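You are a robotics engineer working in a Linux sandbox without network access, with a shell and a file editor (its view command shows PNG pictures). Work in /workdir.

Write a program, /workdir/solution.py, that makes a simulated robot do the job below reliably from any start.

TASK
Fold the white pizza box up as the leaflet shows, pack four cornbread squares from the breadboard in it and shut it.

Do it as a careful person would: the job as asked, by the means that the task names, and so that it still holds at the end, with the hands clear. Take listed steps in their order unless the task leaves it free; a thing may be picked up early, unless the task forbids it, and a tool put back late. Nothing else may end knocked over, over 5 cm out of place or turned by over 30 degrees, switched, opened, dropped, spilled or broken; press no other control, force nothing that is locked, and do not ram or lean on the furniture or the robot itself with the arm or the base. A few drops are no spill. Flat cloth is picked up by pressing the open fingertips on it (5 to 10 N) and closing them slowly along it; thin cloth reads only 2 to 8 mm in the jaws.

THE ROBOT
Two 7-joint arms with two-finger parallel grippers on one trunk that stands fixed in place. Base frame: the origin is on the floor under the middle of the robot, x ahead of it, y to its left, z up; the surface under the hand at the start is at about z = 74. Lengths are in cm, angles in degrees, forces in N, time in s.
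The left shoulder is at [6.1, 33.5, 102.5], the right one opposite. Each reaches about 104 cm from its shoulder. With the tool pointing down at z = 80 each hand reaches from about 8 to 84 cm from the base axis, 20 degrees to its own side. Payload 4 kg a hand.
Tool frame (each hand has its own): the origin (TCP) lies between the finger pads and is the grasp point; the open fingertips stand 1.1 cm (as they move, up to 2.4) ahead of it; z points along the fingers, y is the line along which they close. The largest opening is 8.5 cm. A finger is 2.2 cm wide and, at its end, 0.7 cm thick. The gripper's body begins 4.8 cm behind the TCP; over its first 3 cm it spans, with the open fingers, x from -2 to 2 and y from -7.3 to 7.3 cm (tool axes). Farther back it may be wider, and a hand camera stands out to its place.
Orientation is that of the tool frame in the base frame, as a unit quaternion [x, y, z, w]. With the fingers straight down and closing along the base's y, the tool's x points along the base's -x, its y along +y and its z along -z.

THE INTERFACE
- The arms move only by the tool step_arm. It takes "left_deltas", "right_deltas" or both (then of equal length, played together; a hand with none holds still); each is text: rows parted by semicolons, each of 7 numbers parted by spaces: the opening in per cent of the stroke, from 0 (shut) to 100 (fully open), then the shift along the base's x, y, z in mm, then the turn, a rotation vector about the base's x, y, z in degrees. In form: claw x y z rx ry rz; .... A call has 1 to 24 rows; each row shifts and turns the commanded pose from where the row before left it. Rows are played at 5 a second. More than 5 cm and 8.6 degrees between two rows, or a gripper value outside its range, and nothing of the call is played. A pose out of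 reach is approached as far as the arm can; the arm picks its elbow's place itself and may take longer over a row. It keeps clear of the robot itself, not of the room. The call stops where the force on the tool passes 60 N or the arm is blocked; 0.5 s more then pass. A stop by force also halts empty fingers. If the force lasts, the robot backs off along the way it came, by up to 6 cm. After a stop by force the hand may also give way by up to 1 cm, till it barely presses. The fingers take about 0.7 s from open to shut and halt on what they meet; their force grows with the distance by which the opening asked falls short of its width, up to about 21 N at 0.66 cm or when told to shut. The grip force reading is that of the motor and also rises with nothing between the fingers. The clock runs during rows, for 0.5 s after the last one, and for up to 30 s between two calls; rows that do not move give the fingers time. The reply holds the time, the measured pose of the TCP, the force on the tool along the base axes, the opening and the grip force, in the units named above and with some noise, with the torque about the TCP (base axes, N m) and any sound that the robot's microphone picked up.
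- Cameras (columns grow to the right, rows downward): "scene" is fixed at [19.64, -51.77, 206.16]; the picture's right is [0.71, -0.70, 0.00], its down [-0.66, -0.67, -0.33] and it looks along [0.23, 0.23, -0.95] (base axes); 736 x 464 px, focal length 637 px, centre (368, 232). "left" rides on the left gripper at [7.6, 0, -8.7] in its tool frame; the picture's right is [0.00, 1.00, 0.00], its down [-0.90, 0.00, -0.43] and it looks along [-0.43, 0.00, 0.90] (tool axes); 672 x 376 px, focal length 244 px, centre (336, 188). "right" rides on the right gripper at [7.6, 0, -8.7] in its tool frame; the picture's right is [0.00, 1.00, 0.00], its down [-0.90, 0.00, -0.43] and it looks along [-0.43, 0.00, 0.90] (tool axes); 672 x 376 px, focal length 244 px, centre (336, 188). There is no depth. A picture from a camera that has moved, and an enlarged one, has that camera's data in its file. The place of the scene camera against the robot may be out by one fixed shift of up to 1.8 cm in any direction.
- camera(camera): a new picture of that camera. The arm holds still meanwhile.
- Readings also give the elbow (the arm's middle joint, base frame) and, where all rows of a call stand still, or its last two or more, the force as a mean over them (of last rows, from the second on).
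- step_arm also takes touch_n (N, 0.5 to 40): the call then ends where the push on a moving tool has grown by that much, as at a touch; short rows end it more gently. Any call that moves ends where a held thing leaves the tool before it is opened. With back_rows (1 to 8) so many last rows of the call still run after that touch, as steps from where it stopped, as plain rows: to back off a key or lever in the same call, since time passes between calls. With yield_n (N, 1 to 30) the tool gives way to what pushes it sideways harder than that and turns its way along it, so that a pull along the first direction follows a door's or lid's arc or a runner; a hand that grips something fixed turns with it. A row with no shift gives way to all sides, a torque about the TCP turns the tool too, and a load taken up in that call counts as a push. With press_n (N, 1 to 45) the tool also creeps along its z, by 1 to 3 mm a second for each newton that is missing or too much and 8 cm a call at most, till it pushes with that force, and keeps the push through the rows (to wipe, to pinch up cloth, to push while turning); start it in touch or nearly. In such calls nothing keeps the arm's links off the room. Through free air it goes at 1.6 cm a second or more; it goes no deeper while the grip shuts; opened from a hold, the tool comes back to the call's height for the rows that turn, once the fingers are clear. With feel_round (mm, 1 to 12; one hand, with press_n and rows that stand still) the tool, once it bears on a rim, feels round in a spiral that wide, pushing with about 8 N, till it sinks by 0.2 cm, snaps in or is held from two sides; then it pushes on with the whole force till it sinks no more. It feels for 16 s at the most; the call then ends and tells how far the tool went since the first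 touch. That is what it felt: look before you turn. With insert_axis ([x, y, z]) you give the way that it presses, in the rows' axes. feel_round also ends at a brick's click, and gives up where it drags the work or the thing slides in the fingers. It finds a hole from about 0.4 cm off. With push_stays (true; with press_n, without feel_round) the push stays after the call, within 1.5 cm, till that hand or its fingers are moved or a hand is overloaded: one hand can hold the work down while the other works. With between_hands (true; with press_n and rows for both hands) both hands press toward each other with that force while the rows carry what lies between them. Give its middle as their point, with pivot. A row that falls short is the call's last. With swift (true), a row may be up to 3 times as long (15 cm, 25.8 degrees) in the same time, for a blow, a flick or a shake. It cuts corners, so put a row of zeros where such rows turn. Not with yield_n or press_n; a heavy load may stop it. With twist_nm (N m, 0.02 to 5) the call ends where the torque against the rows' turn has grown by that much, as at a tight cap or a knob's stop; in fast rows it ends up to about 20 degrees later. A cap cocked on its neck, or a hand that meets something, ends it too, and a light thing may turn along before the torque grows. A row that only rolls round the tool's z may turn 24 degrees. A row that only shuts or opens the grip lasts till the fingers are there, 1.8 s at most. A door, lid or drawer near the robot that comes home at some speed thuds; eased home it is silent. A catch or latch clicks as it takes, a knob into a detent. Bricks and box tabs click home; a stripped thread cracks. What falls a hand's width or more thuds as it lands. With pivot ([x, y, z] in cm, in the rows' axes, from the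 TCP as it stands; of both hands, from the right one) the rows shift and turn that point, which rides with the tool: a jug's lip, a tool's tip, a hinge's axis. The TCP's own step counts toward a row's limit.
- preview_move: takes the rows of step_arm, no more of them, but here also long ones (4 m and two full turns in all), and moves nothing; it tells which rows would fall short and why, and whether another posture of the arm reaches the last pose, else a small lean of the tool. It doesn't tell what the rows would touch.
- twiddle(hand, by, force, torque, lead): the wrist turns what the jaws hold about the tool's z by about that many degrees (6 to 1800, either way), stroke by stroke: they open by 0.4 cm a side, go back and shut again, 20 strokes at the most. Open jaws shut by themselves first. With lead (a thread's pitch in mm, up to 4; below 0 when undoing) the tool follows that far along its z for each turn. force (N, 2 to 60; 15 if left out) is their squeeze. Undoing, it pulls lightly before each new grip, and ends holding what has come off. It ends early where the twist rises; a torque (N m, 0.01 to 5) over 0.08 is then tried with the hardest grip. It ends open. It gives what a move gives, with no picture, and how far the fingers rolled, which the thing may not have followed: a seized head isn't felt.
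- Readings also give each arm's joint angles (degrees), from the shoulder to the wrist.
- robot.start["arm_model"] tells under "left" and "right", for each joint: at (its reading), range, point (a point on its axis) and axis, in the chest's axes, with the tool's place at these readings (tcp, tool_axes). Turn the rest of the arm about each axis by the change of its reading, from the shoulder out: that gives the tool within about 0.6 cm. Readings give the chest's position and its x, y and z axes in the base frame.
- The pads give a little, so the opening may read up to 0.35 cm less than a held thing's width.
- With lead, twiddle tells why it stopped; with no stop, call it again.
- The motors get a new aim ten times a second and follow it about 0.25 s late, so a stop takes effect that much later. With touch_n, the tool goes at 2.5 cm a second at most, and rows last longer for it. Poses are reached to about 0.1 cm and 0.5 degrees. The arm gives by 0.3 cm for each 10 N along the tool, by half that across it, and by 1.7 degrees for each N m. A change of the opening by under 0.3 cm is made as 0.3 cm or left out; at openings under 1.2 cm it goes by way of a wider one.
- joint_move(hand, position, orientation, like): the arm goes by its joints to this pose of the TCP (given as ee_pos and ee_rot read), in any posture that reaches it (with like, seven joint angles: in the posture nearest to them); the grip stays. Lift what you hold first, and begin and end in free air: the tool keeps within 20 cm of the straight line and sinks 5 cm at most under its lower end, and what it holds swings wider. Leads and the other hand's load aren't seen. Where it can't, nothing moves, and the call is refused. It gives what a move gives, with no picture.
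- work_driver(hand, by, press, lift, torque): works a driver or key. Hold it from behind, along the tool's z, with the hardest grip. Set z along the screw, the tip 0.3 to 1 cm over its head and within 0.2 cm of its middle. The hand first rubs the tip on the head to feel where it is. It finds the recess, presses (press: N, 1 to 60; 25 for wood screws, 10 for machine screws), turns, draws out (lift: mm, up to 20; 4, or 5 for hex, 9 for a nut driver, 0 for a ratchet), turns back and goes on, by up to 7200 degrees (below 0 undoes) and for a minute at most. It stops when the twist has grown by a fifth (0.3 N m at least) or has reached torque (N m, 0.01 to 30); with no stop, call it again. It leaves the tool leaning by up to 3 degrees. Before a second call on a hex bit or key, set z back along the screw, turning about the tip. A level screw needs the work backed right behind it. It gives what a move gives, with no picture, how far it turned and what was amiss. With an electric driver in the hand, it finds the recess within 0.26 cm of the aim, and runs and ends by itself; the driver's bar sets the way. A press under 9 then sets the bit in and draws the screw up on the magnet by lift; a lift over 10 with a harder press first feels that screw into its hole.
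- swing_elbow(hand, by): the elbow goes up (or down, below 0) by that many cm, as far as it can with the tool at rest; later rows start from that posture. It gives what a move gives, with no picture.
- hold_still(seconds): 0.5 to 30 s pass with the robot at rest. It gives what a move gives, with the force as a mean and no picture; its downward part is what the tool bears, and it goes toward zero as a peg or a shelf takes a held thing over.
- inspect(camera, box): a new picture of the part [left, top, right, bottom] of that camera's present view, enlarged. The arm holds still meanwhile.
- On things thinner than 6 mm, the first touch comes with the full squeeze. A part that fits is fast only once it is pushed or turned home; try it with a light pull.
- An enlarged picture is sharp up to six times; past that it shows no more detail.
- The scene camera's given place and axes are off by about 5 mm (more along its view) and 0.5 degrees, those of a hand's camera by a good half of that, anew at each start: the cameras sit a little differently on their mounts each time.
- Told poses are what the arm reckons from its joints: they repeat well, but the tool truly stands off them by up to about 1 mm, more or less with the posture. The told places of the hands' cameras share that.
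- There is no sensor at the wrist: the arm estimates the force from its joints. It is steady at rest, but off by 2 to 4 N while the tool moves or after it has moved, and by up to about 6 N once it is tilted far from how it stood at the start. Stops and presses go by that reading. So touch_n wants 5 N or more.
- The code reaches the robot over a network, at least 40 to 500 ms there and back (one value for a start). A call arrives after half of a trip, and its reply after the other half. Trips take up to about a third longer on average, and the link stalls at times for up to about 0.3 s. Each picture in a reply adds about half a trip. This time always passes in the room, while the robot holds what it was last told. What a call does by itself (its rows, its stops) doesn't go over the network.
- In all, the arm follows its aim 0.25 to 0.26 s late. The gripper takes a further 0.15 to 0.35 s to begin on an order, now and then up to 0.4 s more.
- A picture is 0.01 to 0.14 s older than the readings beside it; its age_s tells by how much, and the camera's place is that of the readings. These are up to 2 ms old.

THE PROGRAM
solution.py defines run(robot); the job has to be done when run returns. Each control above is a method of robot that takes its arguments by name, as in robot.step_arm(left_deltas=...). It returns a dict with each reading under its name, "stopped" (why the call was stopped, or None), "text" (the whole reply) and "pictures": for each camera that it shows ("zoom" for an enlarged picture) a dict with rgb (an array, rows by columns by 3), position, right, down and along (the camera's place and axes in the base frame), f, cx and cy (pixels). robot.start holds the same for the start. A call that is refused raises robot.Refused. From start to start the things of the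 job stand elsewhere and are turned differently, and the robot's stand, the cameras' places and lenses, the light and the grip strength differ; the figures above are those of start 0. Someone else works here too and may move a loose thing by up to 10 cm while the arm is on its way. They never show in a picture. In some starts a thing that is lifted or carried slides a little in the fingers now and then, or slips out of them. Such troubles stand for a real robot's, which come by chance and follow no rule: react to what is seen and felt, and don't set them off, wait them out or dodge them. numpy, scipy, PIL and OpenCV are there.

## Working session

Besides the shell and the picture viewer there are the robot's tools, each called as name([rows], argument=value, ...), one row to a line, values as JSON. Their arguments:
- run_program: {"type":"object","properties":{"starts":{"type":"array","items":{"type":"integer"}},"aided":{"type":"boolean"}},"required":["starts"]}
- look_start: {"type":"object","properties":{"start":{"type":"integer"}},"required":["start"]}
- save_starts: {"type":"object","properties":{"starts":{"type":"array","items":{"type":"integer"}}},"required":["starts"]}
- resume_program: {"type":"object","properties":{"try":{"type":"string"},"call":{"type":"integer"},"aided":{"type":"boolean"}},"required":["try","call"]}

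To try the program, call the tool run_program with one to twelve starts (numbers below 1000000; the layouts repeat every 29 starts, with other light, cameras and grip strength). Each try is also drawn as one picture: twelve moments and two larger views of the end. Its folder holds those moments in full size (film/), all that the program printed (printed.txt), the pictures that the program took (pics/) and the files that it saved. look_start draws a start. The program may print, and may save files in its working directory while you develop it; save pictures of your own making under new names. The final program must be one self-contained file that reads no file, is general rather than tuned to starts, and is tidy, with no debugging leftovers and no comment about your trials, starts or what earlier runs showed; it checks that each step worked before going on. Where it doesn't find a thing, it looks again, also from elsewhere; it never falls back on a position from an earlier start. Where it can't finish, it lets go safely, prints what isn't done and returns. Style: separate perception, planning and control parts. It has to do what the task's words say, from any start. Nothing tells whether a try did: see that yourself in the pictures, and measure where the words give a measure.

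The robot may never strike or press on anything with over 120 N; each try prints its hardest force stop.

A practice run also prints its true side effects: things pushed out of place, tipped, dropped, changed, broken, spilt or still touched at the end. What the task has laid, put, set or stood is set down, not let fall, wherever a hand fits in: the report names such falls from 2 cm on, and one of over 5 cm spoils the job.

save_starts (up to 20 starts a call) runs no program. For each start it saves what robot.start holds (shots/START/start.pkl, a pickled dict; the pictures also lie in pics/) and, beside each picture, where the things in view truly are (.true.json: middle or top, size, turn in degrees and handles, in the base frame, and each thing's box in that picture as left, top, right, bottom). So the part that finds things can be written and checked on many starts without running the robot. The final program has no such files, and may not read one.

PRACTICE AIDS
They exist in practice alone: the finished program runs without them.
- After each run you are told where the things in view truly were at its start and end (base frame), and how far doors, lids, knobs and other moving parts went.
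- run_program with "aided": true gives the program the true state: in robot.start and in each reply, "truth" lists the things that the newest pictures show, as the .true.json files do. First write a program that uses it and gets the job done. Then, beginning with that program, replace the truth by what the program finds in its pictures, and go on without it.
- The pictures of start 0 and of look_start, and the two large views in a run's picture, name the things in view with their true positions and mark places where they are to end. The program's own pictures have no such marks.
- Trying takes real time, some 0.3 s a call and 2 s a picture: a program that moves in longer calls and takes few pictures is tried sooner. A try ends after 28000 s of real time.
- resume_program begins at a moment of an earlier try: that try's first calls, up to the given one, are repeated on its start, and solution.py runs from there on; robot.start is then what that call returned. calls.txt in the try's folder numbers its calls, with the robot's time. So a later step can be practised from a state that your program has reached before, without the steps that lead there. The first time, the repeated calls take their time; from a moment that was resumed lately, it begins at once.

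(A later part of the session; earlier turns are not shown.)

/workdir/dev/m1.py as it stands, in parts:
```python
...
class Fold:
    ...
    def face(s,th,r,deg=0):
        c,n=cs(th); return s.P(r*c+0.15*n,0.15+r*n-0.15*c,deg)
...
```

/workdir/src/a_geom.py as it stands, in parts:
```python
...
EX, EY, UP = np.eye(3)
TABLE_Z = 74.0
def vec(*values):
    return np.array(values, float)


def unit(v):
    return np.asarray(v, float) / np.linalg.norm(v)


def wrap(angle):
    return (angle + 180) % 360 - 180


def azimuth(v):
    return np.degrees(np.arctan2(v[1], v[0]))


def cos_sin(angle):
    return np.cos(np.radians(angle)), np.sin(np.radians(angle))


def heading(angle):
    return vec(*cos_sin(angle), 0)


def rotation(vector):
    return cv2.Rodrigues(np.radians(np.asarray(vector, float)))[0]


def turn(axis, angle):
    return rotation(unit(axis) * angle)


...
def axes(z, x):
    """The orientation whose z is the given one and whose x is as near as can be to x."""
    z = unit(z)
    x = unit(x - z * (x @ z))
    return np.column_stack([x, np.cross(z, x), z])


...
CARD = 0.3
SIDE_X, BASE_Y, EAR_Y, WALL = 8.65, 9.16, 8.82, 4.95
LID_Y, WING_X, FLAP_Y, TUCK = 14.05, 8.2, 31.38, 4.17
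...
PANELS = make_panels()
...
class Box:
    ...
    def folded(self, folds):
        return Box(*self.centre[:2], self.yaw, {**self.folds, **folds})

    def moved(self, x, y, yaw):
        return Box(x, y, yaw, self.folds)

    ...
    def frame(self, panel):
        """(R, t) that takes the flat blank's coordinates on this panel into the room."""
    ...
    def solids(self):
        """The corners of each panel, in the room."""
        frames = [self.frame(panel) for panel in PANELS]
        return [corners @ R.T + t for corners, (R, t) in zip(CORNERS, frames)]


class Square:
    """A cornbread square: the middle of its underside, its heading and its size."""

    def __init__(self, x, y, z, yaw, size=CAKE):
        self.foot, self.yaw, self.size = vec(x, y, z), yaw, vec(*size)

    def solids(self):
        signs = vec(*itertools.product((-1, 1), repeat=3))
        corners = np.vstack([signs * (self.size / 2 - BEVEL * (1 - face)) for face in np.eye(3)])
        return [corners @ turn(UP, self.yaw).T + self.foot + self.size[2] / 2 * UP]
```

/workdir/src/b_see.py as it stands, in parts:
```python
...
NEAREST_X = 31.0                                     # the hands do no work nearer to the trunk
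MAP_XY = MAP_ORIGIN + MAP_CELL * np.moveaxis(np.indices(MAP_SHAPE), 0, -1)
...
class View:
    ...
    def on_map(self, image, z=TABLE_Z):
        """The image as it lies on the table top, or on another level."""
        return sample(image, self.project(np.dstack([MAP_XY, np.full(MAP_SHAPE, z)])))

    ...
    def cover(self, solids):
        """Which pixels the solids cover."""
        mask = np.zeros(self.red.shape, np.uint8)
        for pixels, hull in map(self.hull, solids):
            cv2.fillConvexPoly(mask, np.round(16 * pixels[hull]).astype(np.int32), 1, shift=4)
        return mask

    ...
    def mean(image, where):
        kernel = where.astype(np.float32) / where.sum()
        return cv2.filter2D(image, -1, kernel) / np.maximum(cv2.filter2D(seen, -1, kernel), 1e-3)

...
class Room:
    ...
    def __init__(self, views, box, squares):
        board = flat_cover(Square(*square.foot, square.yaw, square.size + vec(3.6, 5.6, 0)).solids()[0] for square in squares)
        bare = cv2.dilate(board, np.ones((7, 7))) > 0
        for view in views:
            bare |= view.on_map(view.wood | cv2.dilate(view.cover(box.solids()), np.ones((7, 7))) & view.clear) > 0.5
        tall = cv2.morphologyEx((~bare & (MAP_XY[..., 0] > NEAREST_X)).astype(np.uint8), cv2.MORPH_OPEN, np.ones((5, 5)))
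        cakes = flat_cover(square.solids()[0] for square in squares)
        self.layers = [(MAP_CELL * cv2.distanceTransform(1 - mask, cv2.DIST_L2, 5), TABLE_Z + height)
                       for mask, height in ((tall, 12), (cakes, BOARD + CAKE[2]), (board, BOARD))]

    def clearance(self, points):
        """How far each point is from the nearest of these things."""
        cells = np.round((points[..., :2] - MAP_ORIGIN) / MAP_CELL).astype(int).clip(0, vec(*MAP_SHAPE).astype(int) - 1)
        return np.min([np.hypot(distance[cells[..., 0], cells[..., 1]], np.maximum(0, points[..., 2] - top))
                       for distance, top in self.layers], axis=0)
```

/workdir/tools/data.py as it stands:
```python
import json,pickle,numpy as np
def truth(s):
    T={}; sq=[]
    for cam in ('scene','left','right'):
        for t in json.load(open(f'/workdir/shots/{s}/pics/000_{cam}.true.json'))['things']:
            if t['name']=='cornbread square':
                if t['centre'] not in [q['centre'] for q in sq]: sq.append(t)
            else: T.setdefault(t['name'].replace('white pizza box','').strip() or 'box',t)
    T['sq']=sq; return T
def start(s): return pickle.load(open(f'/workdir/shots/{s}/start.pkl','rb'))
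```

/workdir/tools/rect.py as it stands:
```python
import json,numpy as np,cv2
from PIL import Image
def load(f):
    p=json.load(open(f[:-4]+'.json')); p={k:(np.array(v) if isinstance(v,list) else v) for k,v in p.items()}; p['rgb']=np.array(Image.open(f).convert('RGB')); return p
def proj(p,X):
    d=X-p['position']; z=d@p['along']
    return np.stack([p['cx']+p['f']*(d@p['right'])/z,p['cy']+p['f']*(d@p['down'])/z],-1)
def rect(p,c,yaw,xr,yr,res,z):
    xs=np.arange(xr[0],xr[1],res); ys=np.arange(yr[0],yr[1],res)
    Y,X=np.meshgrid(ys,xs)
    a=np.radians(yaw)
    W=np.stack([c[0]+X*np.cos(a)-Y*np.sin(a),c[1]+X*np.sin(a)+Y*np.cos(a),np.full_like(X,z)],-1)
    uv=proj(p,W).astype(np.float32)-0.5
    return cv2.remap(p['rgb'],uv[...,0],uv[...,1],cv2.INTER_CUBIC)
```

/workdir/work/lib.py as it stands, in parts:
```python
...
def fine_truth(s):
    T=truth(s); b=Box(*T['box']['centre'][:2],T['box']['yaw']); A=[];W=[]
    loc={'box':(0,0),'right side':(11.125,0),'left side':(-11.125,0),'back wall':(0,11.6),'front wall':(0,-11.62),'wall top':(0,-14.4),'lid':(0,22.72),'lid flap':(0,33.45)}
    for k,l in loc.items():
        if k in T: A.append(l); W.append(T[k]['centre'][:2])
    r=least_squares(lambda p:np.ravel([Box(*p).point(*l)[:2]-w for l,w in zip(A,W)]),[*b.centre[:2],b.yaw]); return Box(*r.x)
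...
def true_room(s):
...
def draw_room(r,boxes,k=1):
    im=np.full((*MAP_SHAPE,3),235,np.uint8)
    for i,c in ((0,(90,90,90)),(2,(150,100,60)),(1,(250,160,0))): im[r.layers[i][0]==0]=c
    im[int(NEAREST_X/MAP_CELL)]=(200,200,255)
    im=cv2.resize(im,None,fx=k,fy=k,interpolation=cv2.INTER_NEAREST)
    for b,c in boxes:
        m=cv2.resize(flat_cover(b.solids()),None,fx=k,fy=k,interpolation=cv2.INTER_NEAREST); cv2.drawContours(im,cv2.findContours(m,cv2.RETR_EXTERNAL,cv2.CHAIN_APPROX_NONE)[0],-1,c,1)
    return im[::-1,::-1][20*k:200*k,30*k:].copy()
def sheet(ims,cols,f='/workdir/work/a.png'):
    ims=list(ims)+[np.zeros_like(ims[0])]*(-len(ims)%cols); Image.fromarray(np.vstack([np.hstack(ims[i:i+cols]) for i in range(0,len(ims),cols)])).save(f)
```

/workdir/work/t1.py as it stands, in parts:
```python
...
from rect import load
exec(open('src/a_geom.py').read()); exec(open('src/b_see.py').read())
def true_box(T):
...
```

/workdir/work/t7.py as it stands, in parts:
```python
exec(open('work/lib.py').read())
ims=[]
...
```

```bash
cd /workdir && cp src/c_plan.py dev/old_c_plan.py && cp src/d_ctrl.py dev/old_d_ctrl.py && python3 - <<'E'
s=open('src/b_see.py').read()
s=s.replace('''            bare |= view.on_map(view.wood | cv2.dilate(view.cover(box.solids()), np.ones((7, 7))) & view.clear) > 0.5
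        tall = cv2.morphologyEx((~bare & (MAP_XY[..., 0] > NEAREST_X)).astype(np.uint8), cv2.MORPH_OPEN, np.ones((5, 5)))
''','''            wood = view.wood & ((view.blue < 1.25 * view.wood_blue) | (view.red > 245))
            bare |= view.on_map(wood | cv2.dilate(view.cover(box.solids()), np.ones((7, 7))) & view.clear) > 0.5
        tall = (~bare & (MAP_XY[..., 0] > NEAREST_X)).astype(np.uint8)
        tall = cv2.morphologyEx(cv2.morphologyEx(tall, cv2.MORPH_OPEN, np.ones((5, 5))), cv2.MORPH_CLOSE, np.ones((9, 9)))
''')
s+='''

def wood_instead(view, box):
    """The area in square cm of bare table that shows where the box should be."""
    scale = view.focus / np.linalg.norm(box.point(0, 8) - view.place)
    inside = vec(*[box.point(x, y, z) for x in (-8, 8) for y in (-8, 8) for z in (0, 3.3)])
    expected = view.cover(box.solids()) & ~view.cover([inside]) if "inner" in box.folds else view.cover(box.solids())
    rim, spot = (np.ones((int(size * scale) + 2,) * 2) for size in (1.4, 0.6))
    return cv2.morphologyEx(cv2.erode(expected, rim) & view.wood, cv2.MORPH_OPEN, spot).sum() / scale ** 2
'''
open('src/b_see.py','w').write(s)
s=open('src/a_geom.py').read()
s=s.replace('''

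class Square:''','''
    def rims(self):
        """Points along the edges of all panels."""
        return np.vstack([np.linspace(a, b, int(np.linalg.norm(b - a) / 1.5) + 2)
                          for corners in self.solids() for a, b in zip(corners[::2], np.roll(corners[::2], 1, axis=0))])


class Square:''')
open('src/a_geom.py','w').write(s)
E
cat > src/c_plan.py <<'E'
# ======================================================================================
# Planning: hand poses are (position of the TCP, orientation, opening in cm)
# ======================================================================================
HANDS = ("left", "right")
OTHER = {"left": "right", "right": "left"}
SHOULDER = {"left": vec(6.1, 33.5, 102.5), "right": vec(6.1, -33.5, 102.5)}
WRIST = 31.0                 # from the TCP back to the wrist joint
REACH = (26.0, 72.5)         # from shoulder to wrist
MOST_ROLL = 150.0
CAMERA = vec(7.6, 0, -8.7)
STROKE, PAD = 8.5, 0.6
SPRING = 22.0                # N cm with which a crease resists
GIVE = vec(0.082, 0.05)      # cm per N by which an upright hand gives sideways and upward
HAND_BALLS = np.array([      # x, y, z, radius in the tool frame
    (0, 0, 1.3, 1.1), (0, 0, -1, 1.8), (0, 2.4, -3.5, 2.0), (0, -2.4, -3.5, 2.0), (0, 4.3, -6, 2.3),
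    (0, -4.3, -6, 2.3), (0, 0, -7, 3.3), (0, 0, -11, 4.2), (-3.6, 0, -10.2, 2.3), (8, 0, -10, 2.4),
    (6.5, 2.6, -14.5, 3.0), (6.5, -2.6, -14.5, 3.0), (0, 0, -17, 4.8), (0, 0, -24, 5.0), (0, 0, -31, 6.0)])


# ---- poses and what the arms can do ----------------------------------------------------
def tip_length(opening):
    """How far the fingertips stand ahead of the TCP."""
    return np.interp(opening, [0, 2, 3.5, 5.1, 6.5, 7.5, 8.5], [2.4, 2.38, 2.27, 2.05, 1.75, 1.45, 1.1])


def leaning(x, toward=None, angle=0.0):
    """Fingers down with the camera toward x; the hand then leans by angle."""
    R = axes(-UP, x)
    return turn(np.cross(UP, toward), angle) @ R if angle else R


def tips_at(point, R, opening=0.0, x=0.0, y=0.0):
    """The pose that puts the place (x, y) of the plane of the fingertips on the point."""
    return point - R @ vec(x, y, tip_length(opening)), R, opening


def tip(pose, x=0.0, y=0.0):
    return pose[0] + pose[1] @ vec(x, y, tip_length(pose[2]))


def shifted(pose, by):
    return pose[0] + by, pose[1], pose[2]


def raised(pose, by):
    return shifted(pose, by * UP)


def backed(pose, by):
    return shifted(pose, -by * pose[1][:, 2])


def opened(pose, opening):
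    return pose[0], pose[1], opening


def swing_and_twist(R):
    axis = np.cross(-UP, R[:, 2])
    size = np.linalg.norm(axis)
    swing = axis / size * np.degrees(np.arctan2(size, -R[2, 2])) if size > 1e-6 else np.zeros(3)
    return swing, azimuth(rotation(-swing) @ R[:, 0])


def wrist_offset(hand, pose):
    return pose[0] - WRIST * pose[1][:, 2] - SHOULDER[hand]


def wrist_roll(hand, pose):
    """About the angle of the last joint: 0 with the camera away from the shoulder."""
    return wrap(swing_and_twist(pose[1])[1] - azimuth(wrist_offset(hand, pose)))


def most_roll(hand, poses):
    return max(abs(wrist_roll(hand, pose)) for pose in poses)


def span_margin(spans):
    return np.minimum(spans - REACH[0], REACH[1] - spans)


def reach_margin(hand, poses):
    return span_margin(np.linalg.norm([wrist_offset(hand, pose) for pose in poses], axis=1)).min()


def balls(poses):
    return np.vstack([np.column_stack([pose[0] + HAND_BALLS[:, :3] @ pose[1].T, HAND_BALLS[:, 3]]) for pose in poses])


def gap(some, others):
    """The least distance between two sets of balls, or of balls and points."""
    distances = np.linalg.norm(some[:, None, :3] - others[:, :3], axis=2)
    return (distances - some[:, 3:] - others[:, 3:].sum(axis=1)).min(initial=np.inf)


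def room_gap(room, some):
    return (room.clearance(some[..., :3]) - some[..., 3]).min(axis=-1)


def route(hand, start, roll, goal, height):
    """Up to the height, across with the wrist kept in range, and down to the goal."""
    ends = [raised(pose, max(0, height - pose[0][2])) for pose in (start, goal)]
    (swing0, twist0), (swing1, twist1) = (swing_and_twist(pose[1]) for pose in ends)
    wrist0, wrist1 = (wrist_offset(hand, pose) for pose in ends)
    twist0 = azimuth(wrist0) + roll + wrap(wrist_roll(hand, ends[0]) - roll)
    twist1 = azimuth(wrist1) + wrist_roll(hand, ends[1])
    swept = abs(twist1 - twist0) + np.linalg.norm(swing1 - swing0)
    count = int(np.ceil(max(np.linalg.norm(ends[1][0] - ends[0][0]) / 4.2, swept / 8, 1)))
    path = [ends[0]]
    for u in np.linspace(0, 1, count + 1)[1:]:
        R = rotation(swing0 + u * (swing1 - swing0)) @ axes(-UP, heading(twist0 + u * (twist1 - twist0)))
        wrist = wrist0 + u * (wrist1 - wrist0)
        least = min(34.0, (1 - u) * np.hypot(*wrist0[:2]) + u * np.hypot(*wrist1[:2]))
        wrist[:2] *= max(1.0, least / np.hypot(*wrist[:2]))
        position = SHOULDER[hand] + wrist + WRIST * R[:, 2]
        position[2] = (1 - u) * ends[0][0][2] + u * ends[1][0][2]
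        path.append((position, R, goal[2]))
    return path + [goal]


def rest_pose(hand):
    return vec(38, 22 if hand == "left" else -50, 102), leaning(EX), 0.0


def view_pose(hand, target, up, height, opening=0.0):
    """The camera above the target, or as nearly so as the arm reaches, with up at the picture's top."""
    inward = unit((SHOULDER[hand] - target) * (1, 1, 0))
    for short in range(0, 60, 3):
        eye = target + height * UP + short * inward
        R = axes(target - eye, up) @ turn(EY, 9)
        pose = eye - R @ CAMERA, R, opening
        if np.linalg.norm(wrist_offset(hand, pose)) < REACH[1] - 2:
            break
    return pose


def holding_pose(box, x, y, toward, angle):
    """Shut fingertips on the flat card at (x, y), the hand leaning with its camera on top."""
    return tips_at(box.point(x, y, CARD), leaning(-toward, toward, angle), x=-0.9)


def base_hold(box, hand):
    side = -1 if hand == "left" else 1
    return holding_pose(box, 0, 3 * side, side * box.R @ EY, 35)


# ---- creases -----------------------------------------------------------------------------
LENGTH = {"side": WALL, "wing": TUCK, "flap": TUCK, "top": 5.22, "front": 4.92, "back": 4.89}


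def along_panel(angle, radius, outside=0.0):
    """From a crease, radius along a panel at this angle and then toward its outer face."""
    return radius * vec(*cos_sin(angle)) + outside * vec(*cos_sin(angle - 90))


def on_panel(angle, radius, outside=CARD / 2):
    return vec(0, CARD / 2) + along_panel(angle, radius, outside)


class Crease:
    """A crease that lies flat on the table, seen in section: u runs outward, z upward."""

    def __init__(self, box, panel, along=0.0, flip=1):
        _, middle, out, _ = PANELS[panel]
        self.panel, self.out = panel, box.R @ out
        self.axis = flip * np.cross(UP, self.out)
        self.origin = box.point(*middle) + along * np.cross(UP, self.out)
        self.length = LENGTH[panel if isinstance(panel, str) else panel[0]]

    @classmethod
    def for_hand(cls, hand, box, panel, along=0.0):
        """With the hand the way round that rolls its wrist less."""
        return min((cls(box, panel, along, flip) for flip in (1, -1)), key=lambda crease: most_roll(hand, [crease.push(5, 0)]))

    def tips(self, u, z, lean=0.0, opening=0.0, inward=0.0):
        """Fingertips at (u, z), the hand leaning outward; inward picks a place across the tips."""
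        R = leaning(self.axis, self.out, lean)
        return tips_at(self.origin + u * self.out + z * UP, R, opening, y=-inward * np.sign(R[:, 1] @ self.out))

    def push(self, u, z, lean=0.0):
        """The inner edge of the shut fingertips at (u, z)."""
        return self.tips(u, z, lean, inward=PAD)

    def straddle(self, outer, lean, opening, squeeze=0.0):
        """Open fingers with the outer one's tip at the given place."""
        return opened(self.tips(*outer, lean, opening, inward=-opening / 2), max(0.0, opening - squeeze))

    def on_edge(self, angle, thrust, spring, lean=0.0):
        """A finger that bears on the free edge with the thrust and carries it against its spring."""
        return self.push(*(on_panel(angle, self.length, 0.1) - GIVE * along_panel(angle, thrust, spring)), lean)

    def stroke(self, angle, thrust, part=1.0):
        """Like on_edge, with the forces that keep the finger from slipping at this angle."""
        spring = SPRING / self.length * min(1.0, angle / 26)
        if angle > 90:
            thrust = min(thrust, spring / np.tan(np.radians(angle - 90)))
        return self.on_edge(angle, part * thrust, part * spring, np.interp(angle, [87, 130], [0, 12]))

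    def sweep(self, angle, part=1.0):
        """A finger that comes from under the raised panel and pushes on its outer face."""
        if angle <= 90:
            place = vec(on_panel(angle, self.length)[0] + 0.65,
                        np.interp(cos_sin(angle)[1], [0.42, 1], [0.3, self.length - 1.25]))
        else:
            place = on_panel(angle, self.length - 0.9) + np.interp(angle, [90, 125], [1, 0]) * vec(0.65, -0.5)
        spring = part * SPRING / self.length * np.clip((angle - 25) / 20, 0, 1)
        return self.push(*(place - GIVE * along_panel(angle, 0, spring)), np.interp(angle, [87, 130], [0, 12]))

    def outline(self, top):
        """A few poses that stand for the whole of folding the panel to this angle."""
        start = self.push(self.length + 1.5, 0)
        return [start, raised(start, 10)] + [self.stroke(angle, 0, 0) for angle in np.linspace(60, top, 4)]


def rest_angle(top):
    """Where card comes to rest that has been held bent to this angle."""
    return 0.657 * (top - 12.5)


def plan_fold(box, room, panels, tops):
    """How the right hand folds one of these panels while the left holds the blank: (crease, hold, top)."""
    rims = box.rims()
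    standing = rims[rims[:, 2] > TABLE_Z + 1]
    options = []
    for panel, along in itertools.product(panels, (-3, 0, 3)):
        _, middle, out, _ = PANELS[panel]
        holds = []
        for back, aside, swing, angle in itertools.product((7, 9, 11), (-3, 0, 3), range(-60, 61, 10), (30, 38, 46)):
            spot = vec(*middle, 0) - back * out + (along + aside) * np.cross(UP, out)
            hold = holding_pose(box, *spot[:2], heading(azimuth(SHOULDER["left"] - box.point(*spot)) + swing), angle)
            parts, margin = balls([hold]), reach_margin("left", [hold, raised(hold, 8)])
            if margin > 0.5:
                cost = 0.3 * abs(aside) + 0.06 * angle + 0.1 * back + 0.01 * abs(swing)
                holds.append((min(margin, 3) + min(gap(parts, standing), room_gap(room, parts), 1) * 3 - cost, hold, parts))
        for flip, top in itertools.product((1, -1), tops):
            crease = Crease(box, panel, along, flip)
            work = crease.outline(top)
            parts, margin = balls(work), reach_margin("right", work)
            if holds and margin > 0.5 and most_roll("right", work) < MOST_ROLL:
                score, hold = max(((score + 2 * min(gap(parts, held), 3), hold) for score, hold, held in holds),
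                                  key=lambda option: option[0])
                score += min(margin, 3) + 2 * min(room_gap(room, parts), 1.5) + 0.04 * top - 0.1 * abs(along)
                options.append((score, crease, hold, top))
    if not options:
        raise Trouble("the hands can't both reach the box")
    return max(options, key=lambda option: option[0])[1:]


class Ear:
    """Poses of a hand that takes an ear from above and turns it about its upright crease."""
    TOP = 142

    def __init__(self, hand, box, ear):
        self.box, self.ear = box, ear
        holder = balls([base_hold(box, OTHER[hand])])

        def cost(flip):
            self.flip = flip
            poses = self.outline()
            return most_roll(hand, poses) - 30 * min(gap(balls(poses), holder), 2)

        self.flip = min((1, -1), key=cost)

    def pose(self, angle, height=2.7, opening=0.0, wall=90.0):
        _, sx, sy = self.ear
        R, t = self.box.folded({("side", sx): wall, self.ear: angle}).frame(self.ear)
        return tips_at(R @ vec(sx * (SIDE_X + height), sy * (EAR_Y + 3.6), CARD / 2) + t, R @ axes(-sx * EX, self.flip * EY), opening)

    def outline(self):
        return [self.pose(angle) for angle in np.linspace(0, self.TOP, 5)] + [self.pose(0, 8)]


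class Front:
    """Poses of the left hand that roll the front wall, its top and the inner wall over the ears."""

    def __init__(self, box):
        self.box = box
        self.middle, self.aside = (Crease.for_hand("left", box, "front", along) for along in (0, -4.5))

    @staticmethod
    def inner_point(wall, bend, radius, outside=0.0):
        """A place on the inner wall when it is bent by this much against the front wall."""
        top = np.interp(bend, [60, 110, 143, 155, 165, 172, 180], [0, 10, 12, 36, 56, 70, 90])
        return on_panel(wall, LENGTH["front"], 0) + along_panel(wall + top, 0.64) + along_panel(wall + bend, radius, outside)

    def grip(self, wall, bend, radius=2.2, opening=0.0):
        return self.middle.tips(*self.inner_point(wall, bend, radius), 90 - wall - bend, opening)

    def scoop(self):
        """The open hand gets one finger under the front wall and sets it upright."""
        under = [self.aside.straddle(place, 50, STROKE) for place in ((8, 6), (7, 2), (3.9, 2))]
        up = [self.aside.straddle(on_panel(wall, 4.3), np.interp(wall, [50, 84], [55, 70]) if wall > 50 else 50 + (wall - 30) / 4, STROKE)
              for wall in np.linspace(30, 84, 10)]
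        return under + up + [self.aside.straddle(on_panel(84, 4.3), 70, opening) for opening in np.linspace(8.1, 4.9, 9)]

    def roll(self):
        """The other finger then turns the inner wall down, till both pinch the double wall."""
        path = []
        for bend in range(45, 181, 5):
            wall = np.interp(bend, [45, 90, 130, 165], [84, 85, 88, 91])
            inner = self.inner_point(wall, bend, np.interp(bend, [80, 180], [3.8, 3.3]), CARD / 2)
            outer = on_panel(wall, np.interp(bend, [45, 90, 120, 145, 180], [4.3, 3.8, 2.7, 1.9, 1.7]))
            across, sag = inner - outer, vec(0, np.interp(bend, [60, 100, 130, 160], [0, 0.3, 0.2, 0]))
            path += [self.aside.straddle(outer - sag, max(0, azimuth(across * (-1, 1))), np.linalg.norm(across),
                                         np.interp(bend, [60, 100], [0, 0.2]))] * 2
        return path

    def top(self):
        """The right fingertips on the top of the double wall."""
        R = leaning(-self.box.R @ EY, self.box.R @ EX, 28)
        return tips_at(self.box.point(7, 0.5 - BASE_Y, 5.55), R, y=-PAD * np.sign(R[2, 1]))

    def cage(self, opening):
        """The left fingers on both sides of the double wall, out of the lid's way."""
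        side = self.box.R @ EX
        return tips_at(self.box.point(4.8, 0.32 - BASE_Y, 4.2), leaning(-side, side, 40), opening)


class Lid:
    """Poses for the lid; its angle is that of the back wall and of its own crease together."""
    SPAN, LENGTH = 7.5, FLAP_Y - LID_Y

    def __init__(self, box):
        self.box, self.crease = box, Crease.for_hand("right", box, "back")
        self.out = self.crease.out

    @staticmethod
    def point(angle, radius, outside=0.0, wall=90.0):
        return on_panel(min(angle, wall), LENGTH["back"], 0) + along_panel(angle, radius, outside)

    def flap_point(self, angle, flap, radius, outside=0.0, wall=90.0):
        return self.point(angle, self.LENGTH, 0, wall) + along_panel(angle + flap, radius, outside)

    def by_flap(self, angle, flap, radius=2.4, opening=0.0):
        place = self.flap_point(angle, flap, radius, wall=min(0.9 * angle, 89))
        return self.crease.tips(*place, 90 - angle - flap, opening)

    def astride(self, angle):
        """One finger of the open right hand on the lid; near the end the other backs the back wall."""
        if angle >= 146:
            behind = vec(0.25, 3.8)
            place = min((self.point(angle, radius, CARD / 2) for radius in np.arange(4, 9, 0.05)),
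                        key=lambda place: abs(np.linalg.norm(place - behind) - self.SPAN))
            lean = azimuth((place - behind) * (-1, 1))
        else:
            place = self.point(angle, np.interp(angle, [40, 70, 100, 146], [16, 14.5, 11, 6.15]), CARD / 2)
            lean = np.interp(angle, [40, 90, 146], [60, 50, 42])
        return self.crease.tips(*place, lean, self.SPAN, inward=self.SPAN / 2 + np.interp(angle, [100, 140], [0.6, 0]))

    def finger(self, u, z):
        """The edge of the left fingertips, from the front, at this place of the back crease's section."""
        return tips_at(self.box.point(0, BASE_Y + u, z), leaning(-self.out, -self.out, 10), x=-1.1)

    def tucking(self, angle, flap):
        return self.finger(*self.flap_point(angle, flap, 3.0, CARD / 2))


# ---- squares -----------------------------------------------------------------------------
SLOTS = ((-3.4, 3.5), (3.4, 3.5), (-3.4, -3.0), (3.4, -3.0))


def square_grip(foot, ahead, tilt, opening):
    return tips_at(foot + 1.3 * UP + 0.85 * np.tan(np.radians(tilt)) * ahead, leaning(ahead, -ahead, tilt), opening)


def plan_transfer(square, others, box, slot):
    """How the left hand takes a square and sets it down in the box: (grip, place, its width)."""
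    rims = box.rims()
    obstacles = np.vstack([rims[rims[:, 2] > TABLE_Z + 1]] + [other.solids()[0] for other in others])
    options = []
    for quarter, tilt in itertools.product(range(4), range(10, 23 if slot[1] < 0 else 39, 4)):
        width = square.size[1 - quarter % 2]
        grip = square_grip(square.foot, heading(square.yaw + 90 * quarter), tilt, width)
        place = square_grip(box.point(*slot, CARD + 0.1), box.R @ EY, tilt, width)
        margin = reach_margin("left", [grip, raised(grip, 7), place, raised(place, 7)])
        fingers = vec(*[(*tip(grip, y=side * (width / 2 + 1.3)), 0.7) for side in (1, -1)])
        room = gap(np.vstack([fingers, balls([grip])[4:]]), obstacles)
        if margin > 0.5 and most_roll("left", [grip]) < MOST_ROLL:
            score = min(margin, 3) + 3 * min(room, 0.7) - 0.06 * tilt - 3 * width - 0.005 * most_roll("left", [grip])
            options.append((score, grip, place, width))
    return max(options, key=lambda option: option[0])[1:] if options else None


def free_slot(box, packed):
    """A place in the box for the next square, as near to one of the usual four as there is room."""
    taken = [box.R.T @ (square.foot - box.centre) for square in packed]
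    places = [(np.hypot(x - slot[0], y - slot[1]) + 0.1 * index, (x, y))
              for index, slot in enumerate(SLOTS)
              for x in slot[0] + np.arange(-3, 3.1, 0.25) for y in slot[1] + np.arange(-3, 3.1, 0.25)
              if abs(x) < 4.2 and -4.3 < y < 5.4
              and all(abs(x - other[0]) > 6.2 or abs(y - other[1]) > 5.7 for other in taken)]
    return min(places)[1] if places else None


# ---- where on the table the box is worked on -----------------------------------------------
def wall_work(box):
    front, toward = Front(box), heading(azimuth(SHOULDER["left"] - box.centre))
    right = [base_hold(box, "right"), front.top()]
    left = [holding_pose(box, 0, 0, toward, 38), base_hold(box, "left"), front.grip(0, 66), front.grip(58, 62)]
    left += Crease.for_hand("left", box, "top").outline(90) + front.scoop()[::3] + front.roll()[::18]
    for sx in (1, -1):
        right += Ear("right", box, ("ear", sx, 1)).outline()
        left += Ear("left", box, ("ear", sx, -1)).outline()
        if box.folds.get(("side", sx), 0) < 80:
            right += Crease.for_hand("right", box, ("side", sx)).outline(150)
    return {"left": left, "right": right}


def lid_work(box):
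    lid, toward = Lid(box), heading(azimuth(SHOULDER["left"] - box.point(0, 22)))
    right = [lid.by_flap(angle, 45) for angle in (0, 50, 105)] + [lid.astride(angle) for angle in (30, 171)]
    for panel, top in ((("wing", 1), 159), (("wing", -1), 159), ("flap", 84)):
        right += Crease.for_hand("right", box, panel).outline(top)
    left = [raised(holding_pose(box, 0, 22, toward, 42), 8), Front(box).cage(0), lid.tucking(149, 40)]
    left += [raised(square_grip(box.point(*slot), box.R @ EY, 14, 5), 7) for slot in SLOTS]
    return {"left": left, "right": right}


def carried(points, places):
    """Points given in the box's frame, in the room for each of the places (x, y, yaw)."""
    c, s = (value[..., None] for value in cos_sin(places[..., 2]))
    x, y, z = points[:, :3].T
    return np.stack([places[..., :1] + c * x - s * y, places[..., 1:2] + s * x + c * y, TABLE_Z + z + 0 * c], axis=-1)


def shortfall(value, wanted):
    return np.maximum(0, wanted - value) ** 2


def plan_place(box, room, work):
    """Where both hands have the most room and reach for the work; None if the box is well placed."""
    usual = box.moved(48, -20, 180)
    places = vec(*itertools.product(range(40, 57), range(-36, -5), range(150, 211, 5)), (*box.centre[:2], box.yaw))

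    def everywhere(points):
        return carried((points[:, :3] - usual.centre) @ usual.R, places)

    cost = 0.004 * ((places[:, 0] - 48) ** 2 + (places[:, 1] + 20) ** 2 + wrap(places[:, 2] - 180) ** 2)
    cost += 3 * shortfall(room.clearance(everywhere(usual.rims()[::2])).min(axis=1), 1.5)
    for hand, poses in work(usual).items():
        parts = balls(poses)
        parts = parts[parts[:, 2] - parts[:, 3] < TABLE_Z + 14]
        wrists = everywhere(vec(*[SHOULDER[hand] + wrist_offset(hand, pose) for pose in poses]))
        cost += 2 * shortfall(span_margin(np.linalg.norm(wrists - SHOULDER[hand], axis=2)).min(axis=1), 2.5)
        cost += shortfall((room.clearance(everywhere(parts)) - parts[:, 3]).min(axis=1), 1.5)
        cost += 2 * shortfall(everywhere(vec(*map(tip, poses)))[..., 0].min(axis=1), NEAREST_X)
    return None if cost[-1] < cost.min() + 1.5 else box.moved(*places[cost.argmin()])


def plan_slide(box, goal, room):
    """How the right hand slides the box to the goal by a raised side: (crease, path of the grip)."""
    turned = wrap(goal.yaw - box.yaw)
    u = np.linspace(0, 1, int(max(np.linalg.norm(goal.centre - box.centre) / 1.5, abs(turned) / 4, 6)) + 1)[:, None]
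    bows = vec(*itertools.product(range(-12, 13, 3), range(-12, 13, 3), (-0.9, -0.45, 0, 0.45, 0.9)))[:, None]
    places = (vec(*box.centre[:2], box.yaw) + u * vec(*(goal.centre - box.centre)[:2], turned)
              + u * (1 - u) * bows * (4, 4, turned))

    def everywhere(points):
        return carried((points[:, :3] - box.centre) @ box.R, places)

    rims = everywhere(box.rims()[::2])
    cost = 0.01 * np.abs(bows[:, 0]) @ (1, 1, 5) + shortfall(room.clearance(rims).min(axis=2), 1.5).mean(axis=1) * 10
    cost += shortfall(rims[..., 0].min(axis=(1, 2)), 17) + shortfall(places[..., 0].min(axis=1), NEAREST_X + 9)
    options = []
    for sx, flip in itertools.product((1, -1), repeat=2):
        if box.folds.get(("side", sx), 0) > 55:
            crease = Crease(box, ("side", sx), 0, flip)
            grip = crease.tips(0, 2.4)
            wrists = everywhere(vec(SHOULDER["right"] + wrist_offset("right", grip)))[:, :, 0] - SHOULDER["right"]
            bearing = np.degrees(np.arctan2(wrists[..., 1], wrists[..., 0]))
            roll = np.abs(wrist_roll("right", grip) + places[..., 2] - box.yaw - bearing + bearing[:, :1]).max(axis=1)
            parts = balls([grip])
            total = (cost + shortfall(span_margin(np.linalg.norm(wrists, axis=2)).min(axis=1), 2) + 0.002 * roll
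                     + shortfall(roll, MOST_ROLL) + shortfall((room.clearance(everywhere(parts)) - parts[:, 3]).min(axis=(1, 2)), 0.5))
            path = [Crease(box.moved(*place), ("side", sx), 0, flip).tips(0, 2.4) for place in places[total.argmin()]]
            options.append((total.min(), crease, path))
    return min(options, key=lambda option: option[0])[1:]
E
rm work/room*.pkl; cat > work/t8.py <<'E'
exec(open('work/lib.py').read())
class Trouble(Exception): pass
def stats(room,b,work):
    out=[]
    for h,ps in work(b).items(): out.append('%s r%.1f c%.1f'%(h[0],reach_margin(h,ps),room_gap(room,balls(ps))))
    return '(%d %d %d) %s b%.1f'%(*b.centre[:2],b.yaw%360,' '.join(out),room.clearance(b.rims()).min())
def slide(b,g,room):
    c,path=plan_slide(b,g,room); g0=path[0]; loc=(b.rims()-g0[0])@g0[1]
    cl=[room.clearance(p[0]+loc@p[1].T).min() for p in path]
    return 'slide r%.1f roll%d c%.1f/%.1f'%(reach_margin('right',path),most_roll('right',path),cl[0],min(cl))
ims=[]
for s in map(int,sys.argv[1:]) if sys.argv[1:] else range(29):
    room=true_room(s); b=fine_truth(s); t=time.time()
    c,hold,top=plan_fold(b,room,[('side',1),('side',-1)],(150,130,110)); w=c.outline(top)
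    l='%2d %+d top%d g%.1f r%.1f/%.1f c%.1f|'%(s,c.panel[1],top,gap(balls(w),balls([hold])),reach_margin('right',w),reach_margin('left',[hold]),room_gap(room,balls(w+[hold])))
    b1=b.folded({c.panel:rest_angle(top)-3}); g1=plan_place(b1,room,wall_work) or b1
    F={('side',1):86,('side',-1):86,'front':90,'top':90,'inner':90,**{('ear',x,y):85 for x in(1,-1) for y in(1,-1)}}
    b2=g1.folded(F); g2=plan_place(b2,room,lid_work)
    print(l,slide(b1,g1,room),stats(room,g1,wall_work),'|',stats(room,g2 or b2,lid_work),'' if g2 else 'stay','t%.0f'%(time.time()-t))
    im=draw_room(room,[(b,(0,0,255)),(g1,(255,0,0)),(g2 or b2,(0,160,0))]); cv2.putText(im,str(s),(3,172),0,0.5,(0,0,0)); ims.append(im)
sheet(ims,5)
E
python3 work/t8.py
```

```text
 0 +1 top130 g2.6 r16.3/3.0 c3.9| slide r14.3 roll149 c0.0/0.0 (50 -16 165) l r2.7 c-1.0 r r8.1 c2.9 b0.0 | (48 -20 180) l r4.6 c5.3 r r3.8 c2.5 b3.0  t2
 1 +1 top150 g3.1 r18.1/8.8 c8.2| slide r8.8 roll148 c1.5/0.0 (45 -18 180) l r3.0 c1.6 r r4.2 c15.2 b2.6 | (49 -11 180) l r10.0 c11.2 r r2.9 c2.2 b5.2  t2
 2 +1 top150 g3.3 r13.5/17.3 c7.4| slide r6.3 roll142 c1.0/0.0 (43 -21 170) l r2.1 c0.7 r r1.4 c15.2 b0.0 | (42 -13 195) l r14.4 c10.5 r r3.3 c0.9 b1.4  t2
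 3 -1 top150 g3.1 r17.0/21.0 c3.7| slide r16.9 roll179 c8.5/3.5 (47 -17 180) l r2.6 c5.2 r r4.5 c3.5 b3.5 | (40 -6 200) l r14.7 c16.1 r r2.9 c0.8 b4.5  t2
 4 -1 top150 g3.6 r20.6/13.2 c-0.4| slide r19.5 roll159 c7.5/0.0 (46 -15 195) l r4.1 c-0.5 r r1.5 c7.0 b1.4 | (44 -6 190) l r10.9 c9.8 r r2.3 c2.0 b1.5  t2
 5 -1 top150 g3.1 r17.6/13.5 c4.7| slide r19.6 roll177 c2.5/0.0 (45 -13 195) l r6.3 c0.9 r r2.5 c10.4 b0.5 | (48 -16 180) l r7.4 c9.7 r r2.6 c1.1 b1.5  t2
 6 -1 top150 g3.0 r16.2/17.1 c4.2| slide r16.1 roll179 c0.5/0.5 (47 -17 185) l r2.3 c1.6 r r3.9 c13.7 b4.5 | (49 -10 180) l r10.7 c14.4 r r2.9 c1.5 b5.9  t2
 7 -1 top150 g3.0 r20.0/9.0 c13.1| slide r18.9 roll178 c5.8/1.6 (47 -17 180) l r2.6 c2.2 r r4.5 c20.2 b2.1 | (47 -17 180) l r7.4 c18.3 r r1.9 c3.0 b10.2 stay t3
 8 -1 top150 g3.6 r2.6/19.7 c1.2| slide r7.9 roll139 c1.1/0.0 (48 -15 180) l r3.6 c3.9 r r6.4 c9.6 b2.0 | (42 -6 195) l r12.7 c18.0 r r2.6 c-1.0 b6.3  t2
 9 -1 top150 g3.7 r3.3/21.7 c4.6| slide r7.1 roll149 c2.0/0.0 (47 -17 185) l r2.3 c1.6 r r3.9 c22.2 b5.3 | (49 -11 180) l r10.0 c15.7 r r2.9 c1.8 b7.9  t2
10 -1 top150 g3.4 r6.5/19.8 c9.0| slide r14.5 roll126 c3.1/0.0 (47 -16 190) l r2.9 c1.2 r r3.1 c14.2 b3.5 | (47 -16 190) l r9.0 c15.0 r r6.4 c2.2 b6.8 stay t3
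11 +1 top130 g2.8 r13.8/1.3 c7.0| slide r9.5 roll150 c0.5/0.0 (46 -17 190) l r2.7 c3.0 r r1.8 c4.6 b0.0 | (53 -10 180) l r7.6 c5.1 r r3.2 c1.5 b1.6  t2
12 +1 top150 g3.5 r18.3/7.2 c7.1| slide r12.7 roll137 c1.5/0.0 (48 -15 180) l r3.6 c3.5 r r8.3 c10.8 b2.0 | (47 -6 205) l r16.1 c15.5 r r2.5 c1.7 b6.7  t2
13 -1 top150 g3.4 r9.2/22.8 c4.4| slide r17.2 roll128 c2.2/0.0 (46 -14 195) l r4.9 c0.7 r r2.3 c12.7 b2.0 | (44 -14 190) l r12.5 c11.9 r r3.0 c1.6 b3.3  t3
14 -1 top150 g3.6 r6.3/20.2 c10.1| slide r9.9 roll163 c3.6/1.5 (47 -17 180) l r2.6 c3.0 r r4.5 c18.7 b3.8 | (47 -17 180) l r7.4 c18.6 r r1.9 c1.0 b6.5 stay t2
15 -1 top150 g3.7 r4.4/13.4 c1.6| slide r10.3 roll135 c0.0/0.0 (46 -14 195) l r4.9 c0.4 r r2.3 c3.0 b0.0 | (48 -16 180) l r7.4 c4.0 r r2.6 c1.5 b3.0  t3
16 -1 top150 g3.1 r9.6/18.6 c7.7| slide r17.9 roll109 c0.5/0.0 (47 -15 195) l r3.5 c0.0 r r2.1 c13.1 b0.0 | (45 -14 195) l r12.0 c11.3 r r6.4 c1.3 b1.4  t3
17 -1 top150 g3.5 r1.8/13.4 c3.7| slide r8.9 roll124 c0.5/0.0 (47 -15 195) l r3.5 c0.2 r r2.1 c10.5 b0.0 | (48 -20 180) l r4.6 c9.0 r r3.8 c3.0 b3.5  t2
18 +1 top150 g2.9 r18.1/4.8 c7.8| slide r10.8 roll130 c1.0/0.0 (47 -17 180) l r2.6 c5.2 r r6.1 c14.7 b7.2 | (49 -12 180) l r9.4 c17.1 r r3.0 c1.3 b8.1  t2
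19 -1 top150 g3.5 r15.2/23.0 c9.1| slide r18.2 roll169 c2.5/2.5 (47 -17 180) l r2.6 c2.9 r r4.5 c18.2 b3.0 | (49 -6 180) l r8.9 c8.4 r r2.8 c1.5 b2.0  t2
20 +1 top150 g3.5 r17.2/5.9 c8.5| slide r7.4 roll134 c2.5/0.0 (42 -15 185) l r6.8 c1.7 r r3.2 c8.3 b1.4 | (48 -16 180) l r7.4 c13.6 r r2.6 c2.1 b4.6  t2
21 -1 top150 g3.6 r7.3/19.1 c1.5| slide r14.0 roll159 c0.0/0.0 (47 -16 190) l r2.9 c1.0 r r3.1 c3.0 b1.4 | (48 -14 180) l r8.8 c2.5 r r2.2 c1.6 b5.3  t2
22 +1 top130 g3.0 r13.9/3.4 c9.8| slide r11.2 roll150 c0.0/0.0 (51 -14 180) l r2.5 c1.6 r r7.1 c1.7 b4.5 | (52 -7 190) l r11.1 c13.5 r r4.9 c1.2 b9.0  t2
23 +1 top130 g2.7 r17.6/2.1 c8.2| slide r10.6 roll134 c1.5/0.0 (47 -16 190) l r2.9 c1.0 r r3.1 c8.9 b1.8 | (47 -16 190) l r9.0 c16.4 r r6.4 c2.1 b8.2 stay t2
24 +1 top130 g-1.6 r15.0/2.7 c10.3| slide r11.1 roll150 c1.0/0.0 (47 -16 185) l r3.1 c1.5 r r4.4 c6.2 b0.0 | (47 -16 185) l r8.6 c10.7 r r4.0 c6.3 b1.0 stay t2
25 -1 top150 g3.7 r4.5/15.4 c2.9| slide r9.7 roll143 c1.0/0.0 (46 -19 170) l r2.2 c1.4 r r4.3 c16.8 b4.3 | (49 -11 180) l r10.0 c8.8 r r2.9 c1.7 b4.6  t2
26 -1 top150 g3.7 r7.8/22.9 c9.7| slide r11.9 roll159 c0.7/0.7 (47 -17 180) l r2.6 c2.2 r r4.5 c20.3 b2.5 | (47 -17 180) l r7.4 c18.4 r r1.9 c3.4 b10.3 stay t2
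27 +1 top150 g3.4 r19.7/4.2 c9.5| slide r9.6 roll128 c1.0/0.0 (46 -17 185) l r2.9 c3.1 r r3.6 c9.3 b2.2 | (53 -15 185) l r5.0 c12.4 r r7.2 c1.9 b2.7  t2
28 -1 top150 g2.9 r16.6/4.8 c12.8| slide r19.1 roll179 c7.2/2.5 (47 -16 185) l r3.1 c1.5 r r4.4 c18.7 b12.0 | (47 -16 185) l r8.6 c18.4 r r4.0 c5.9 b14.6 stay t3
```

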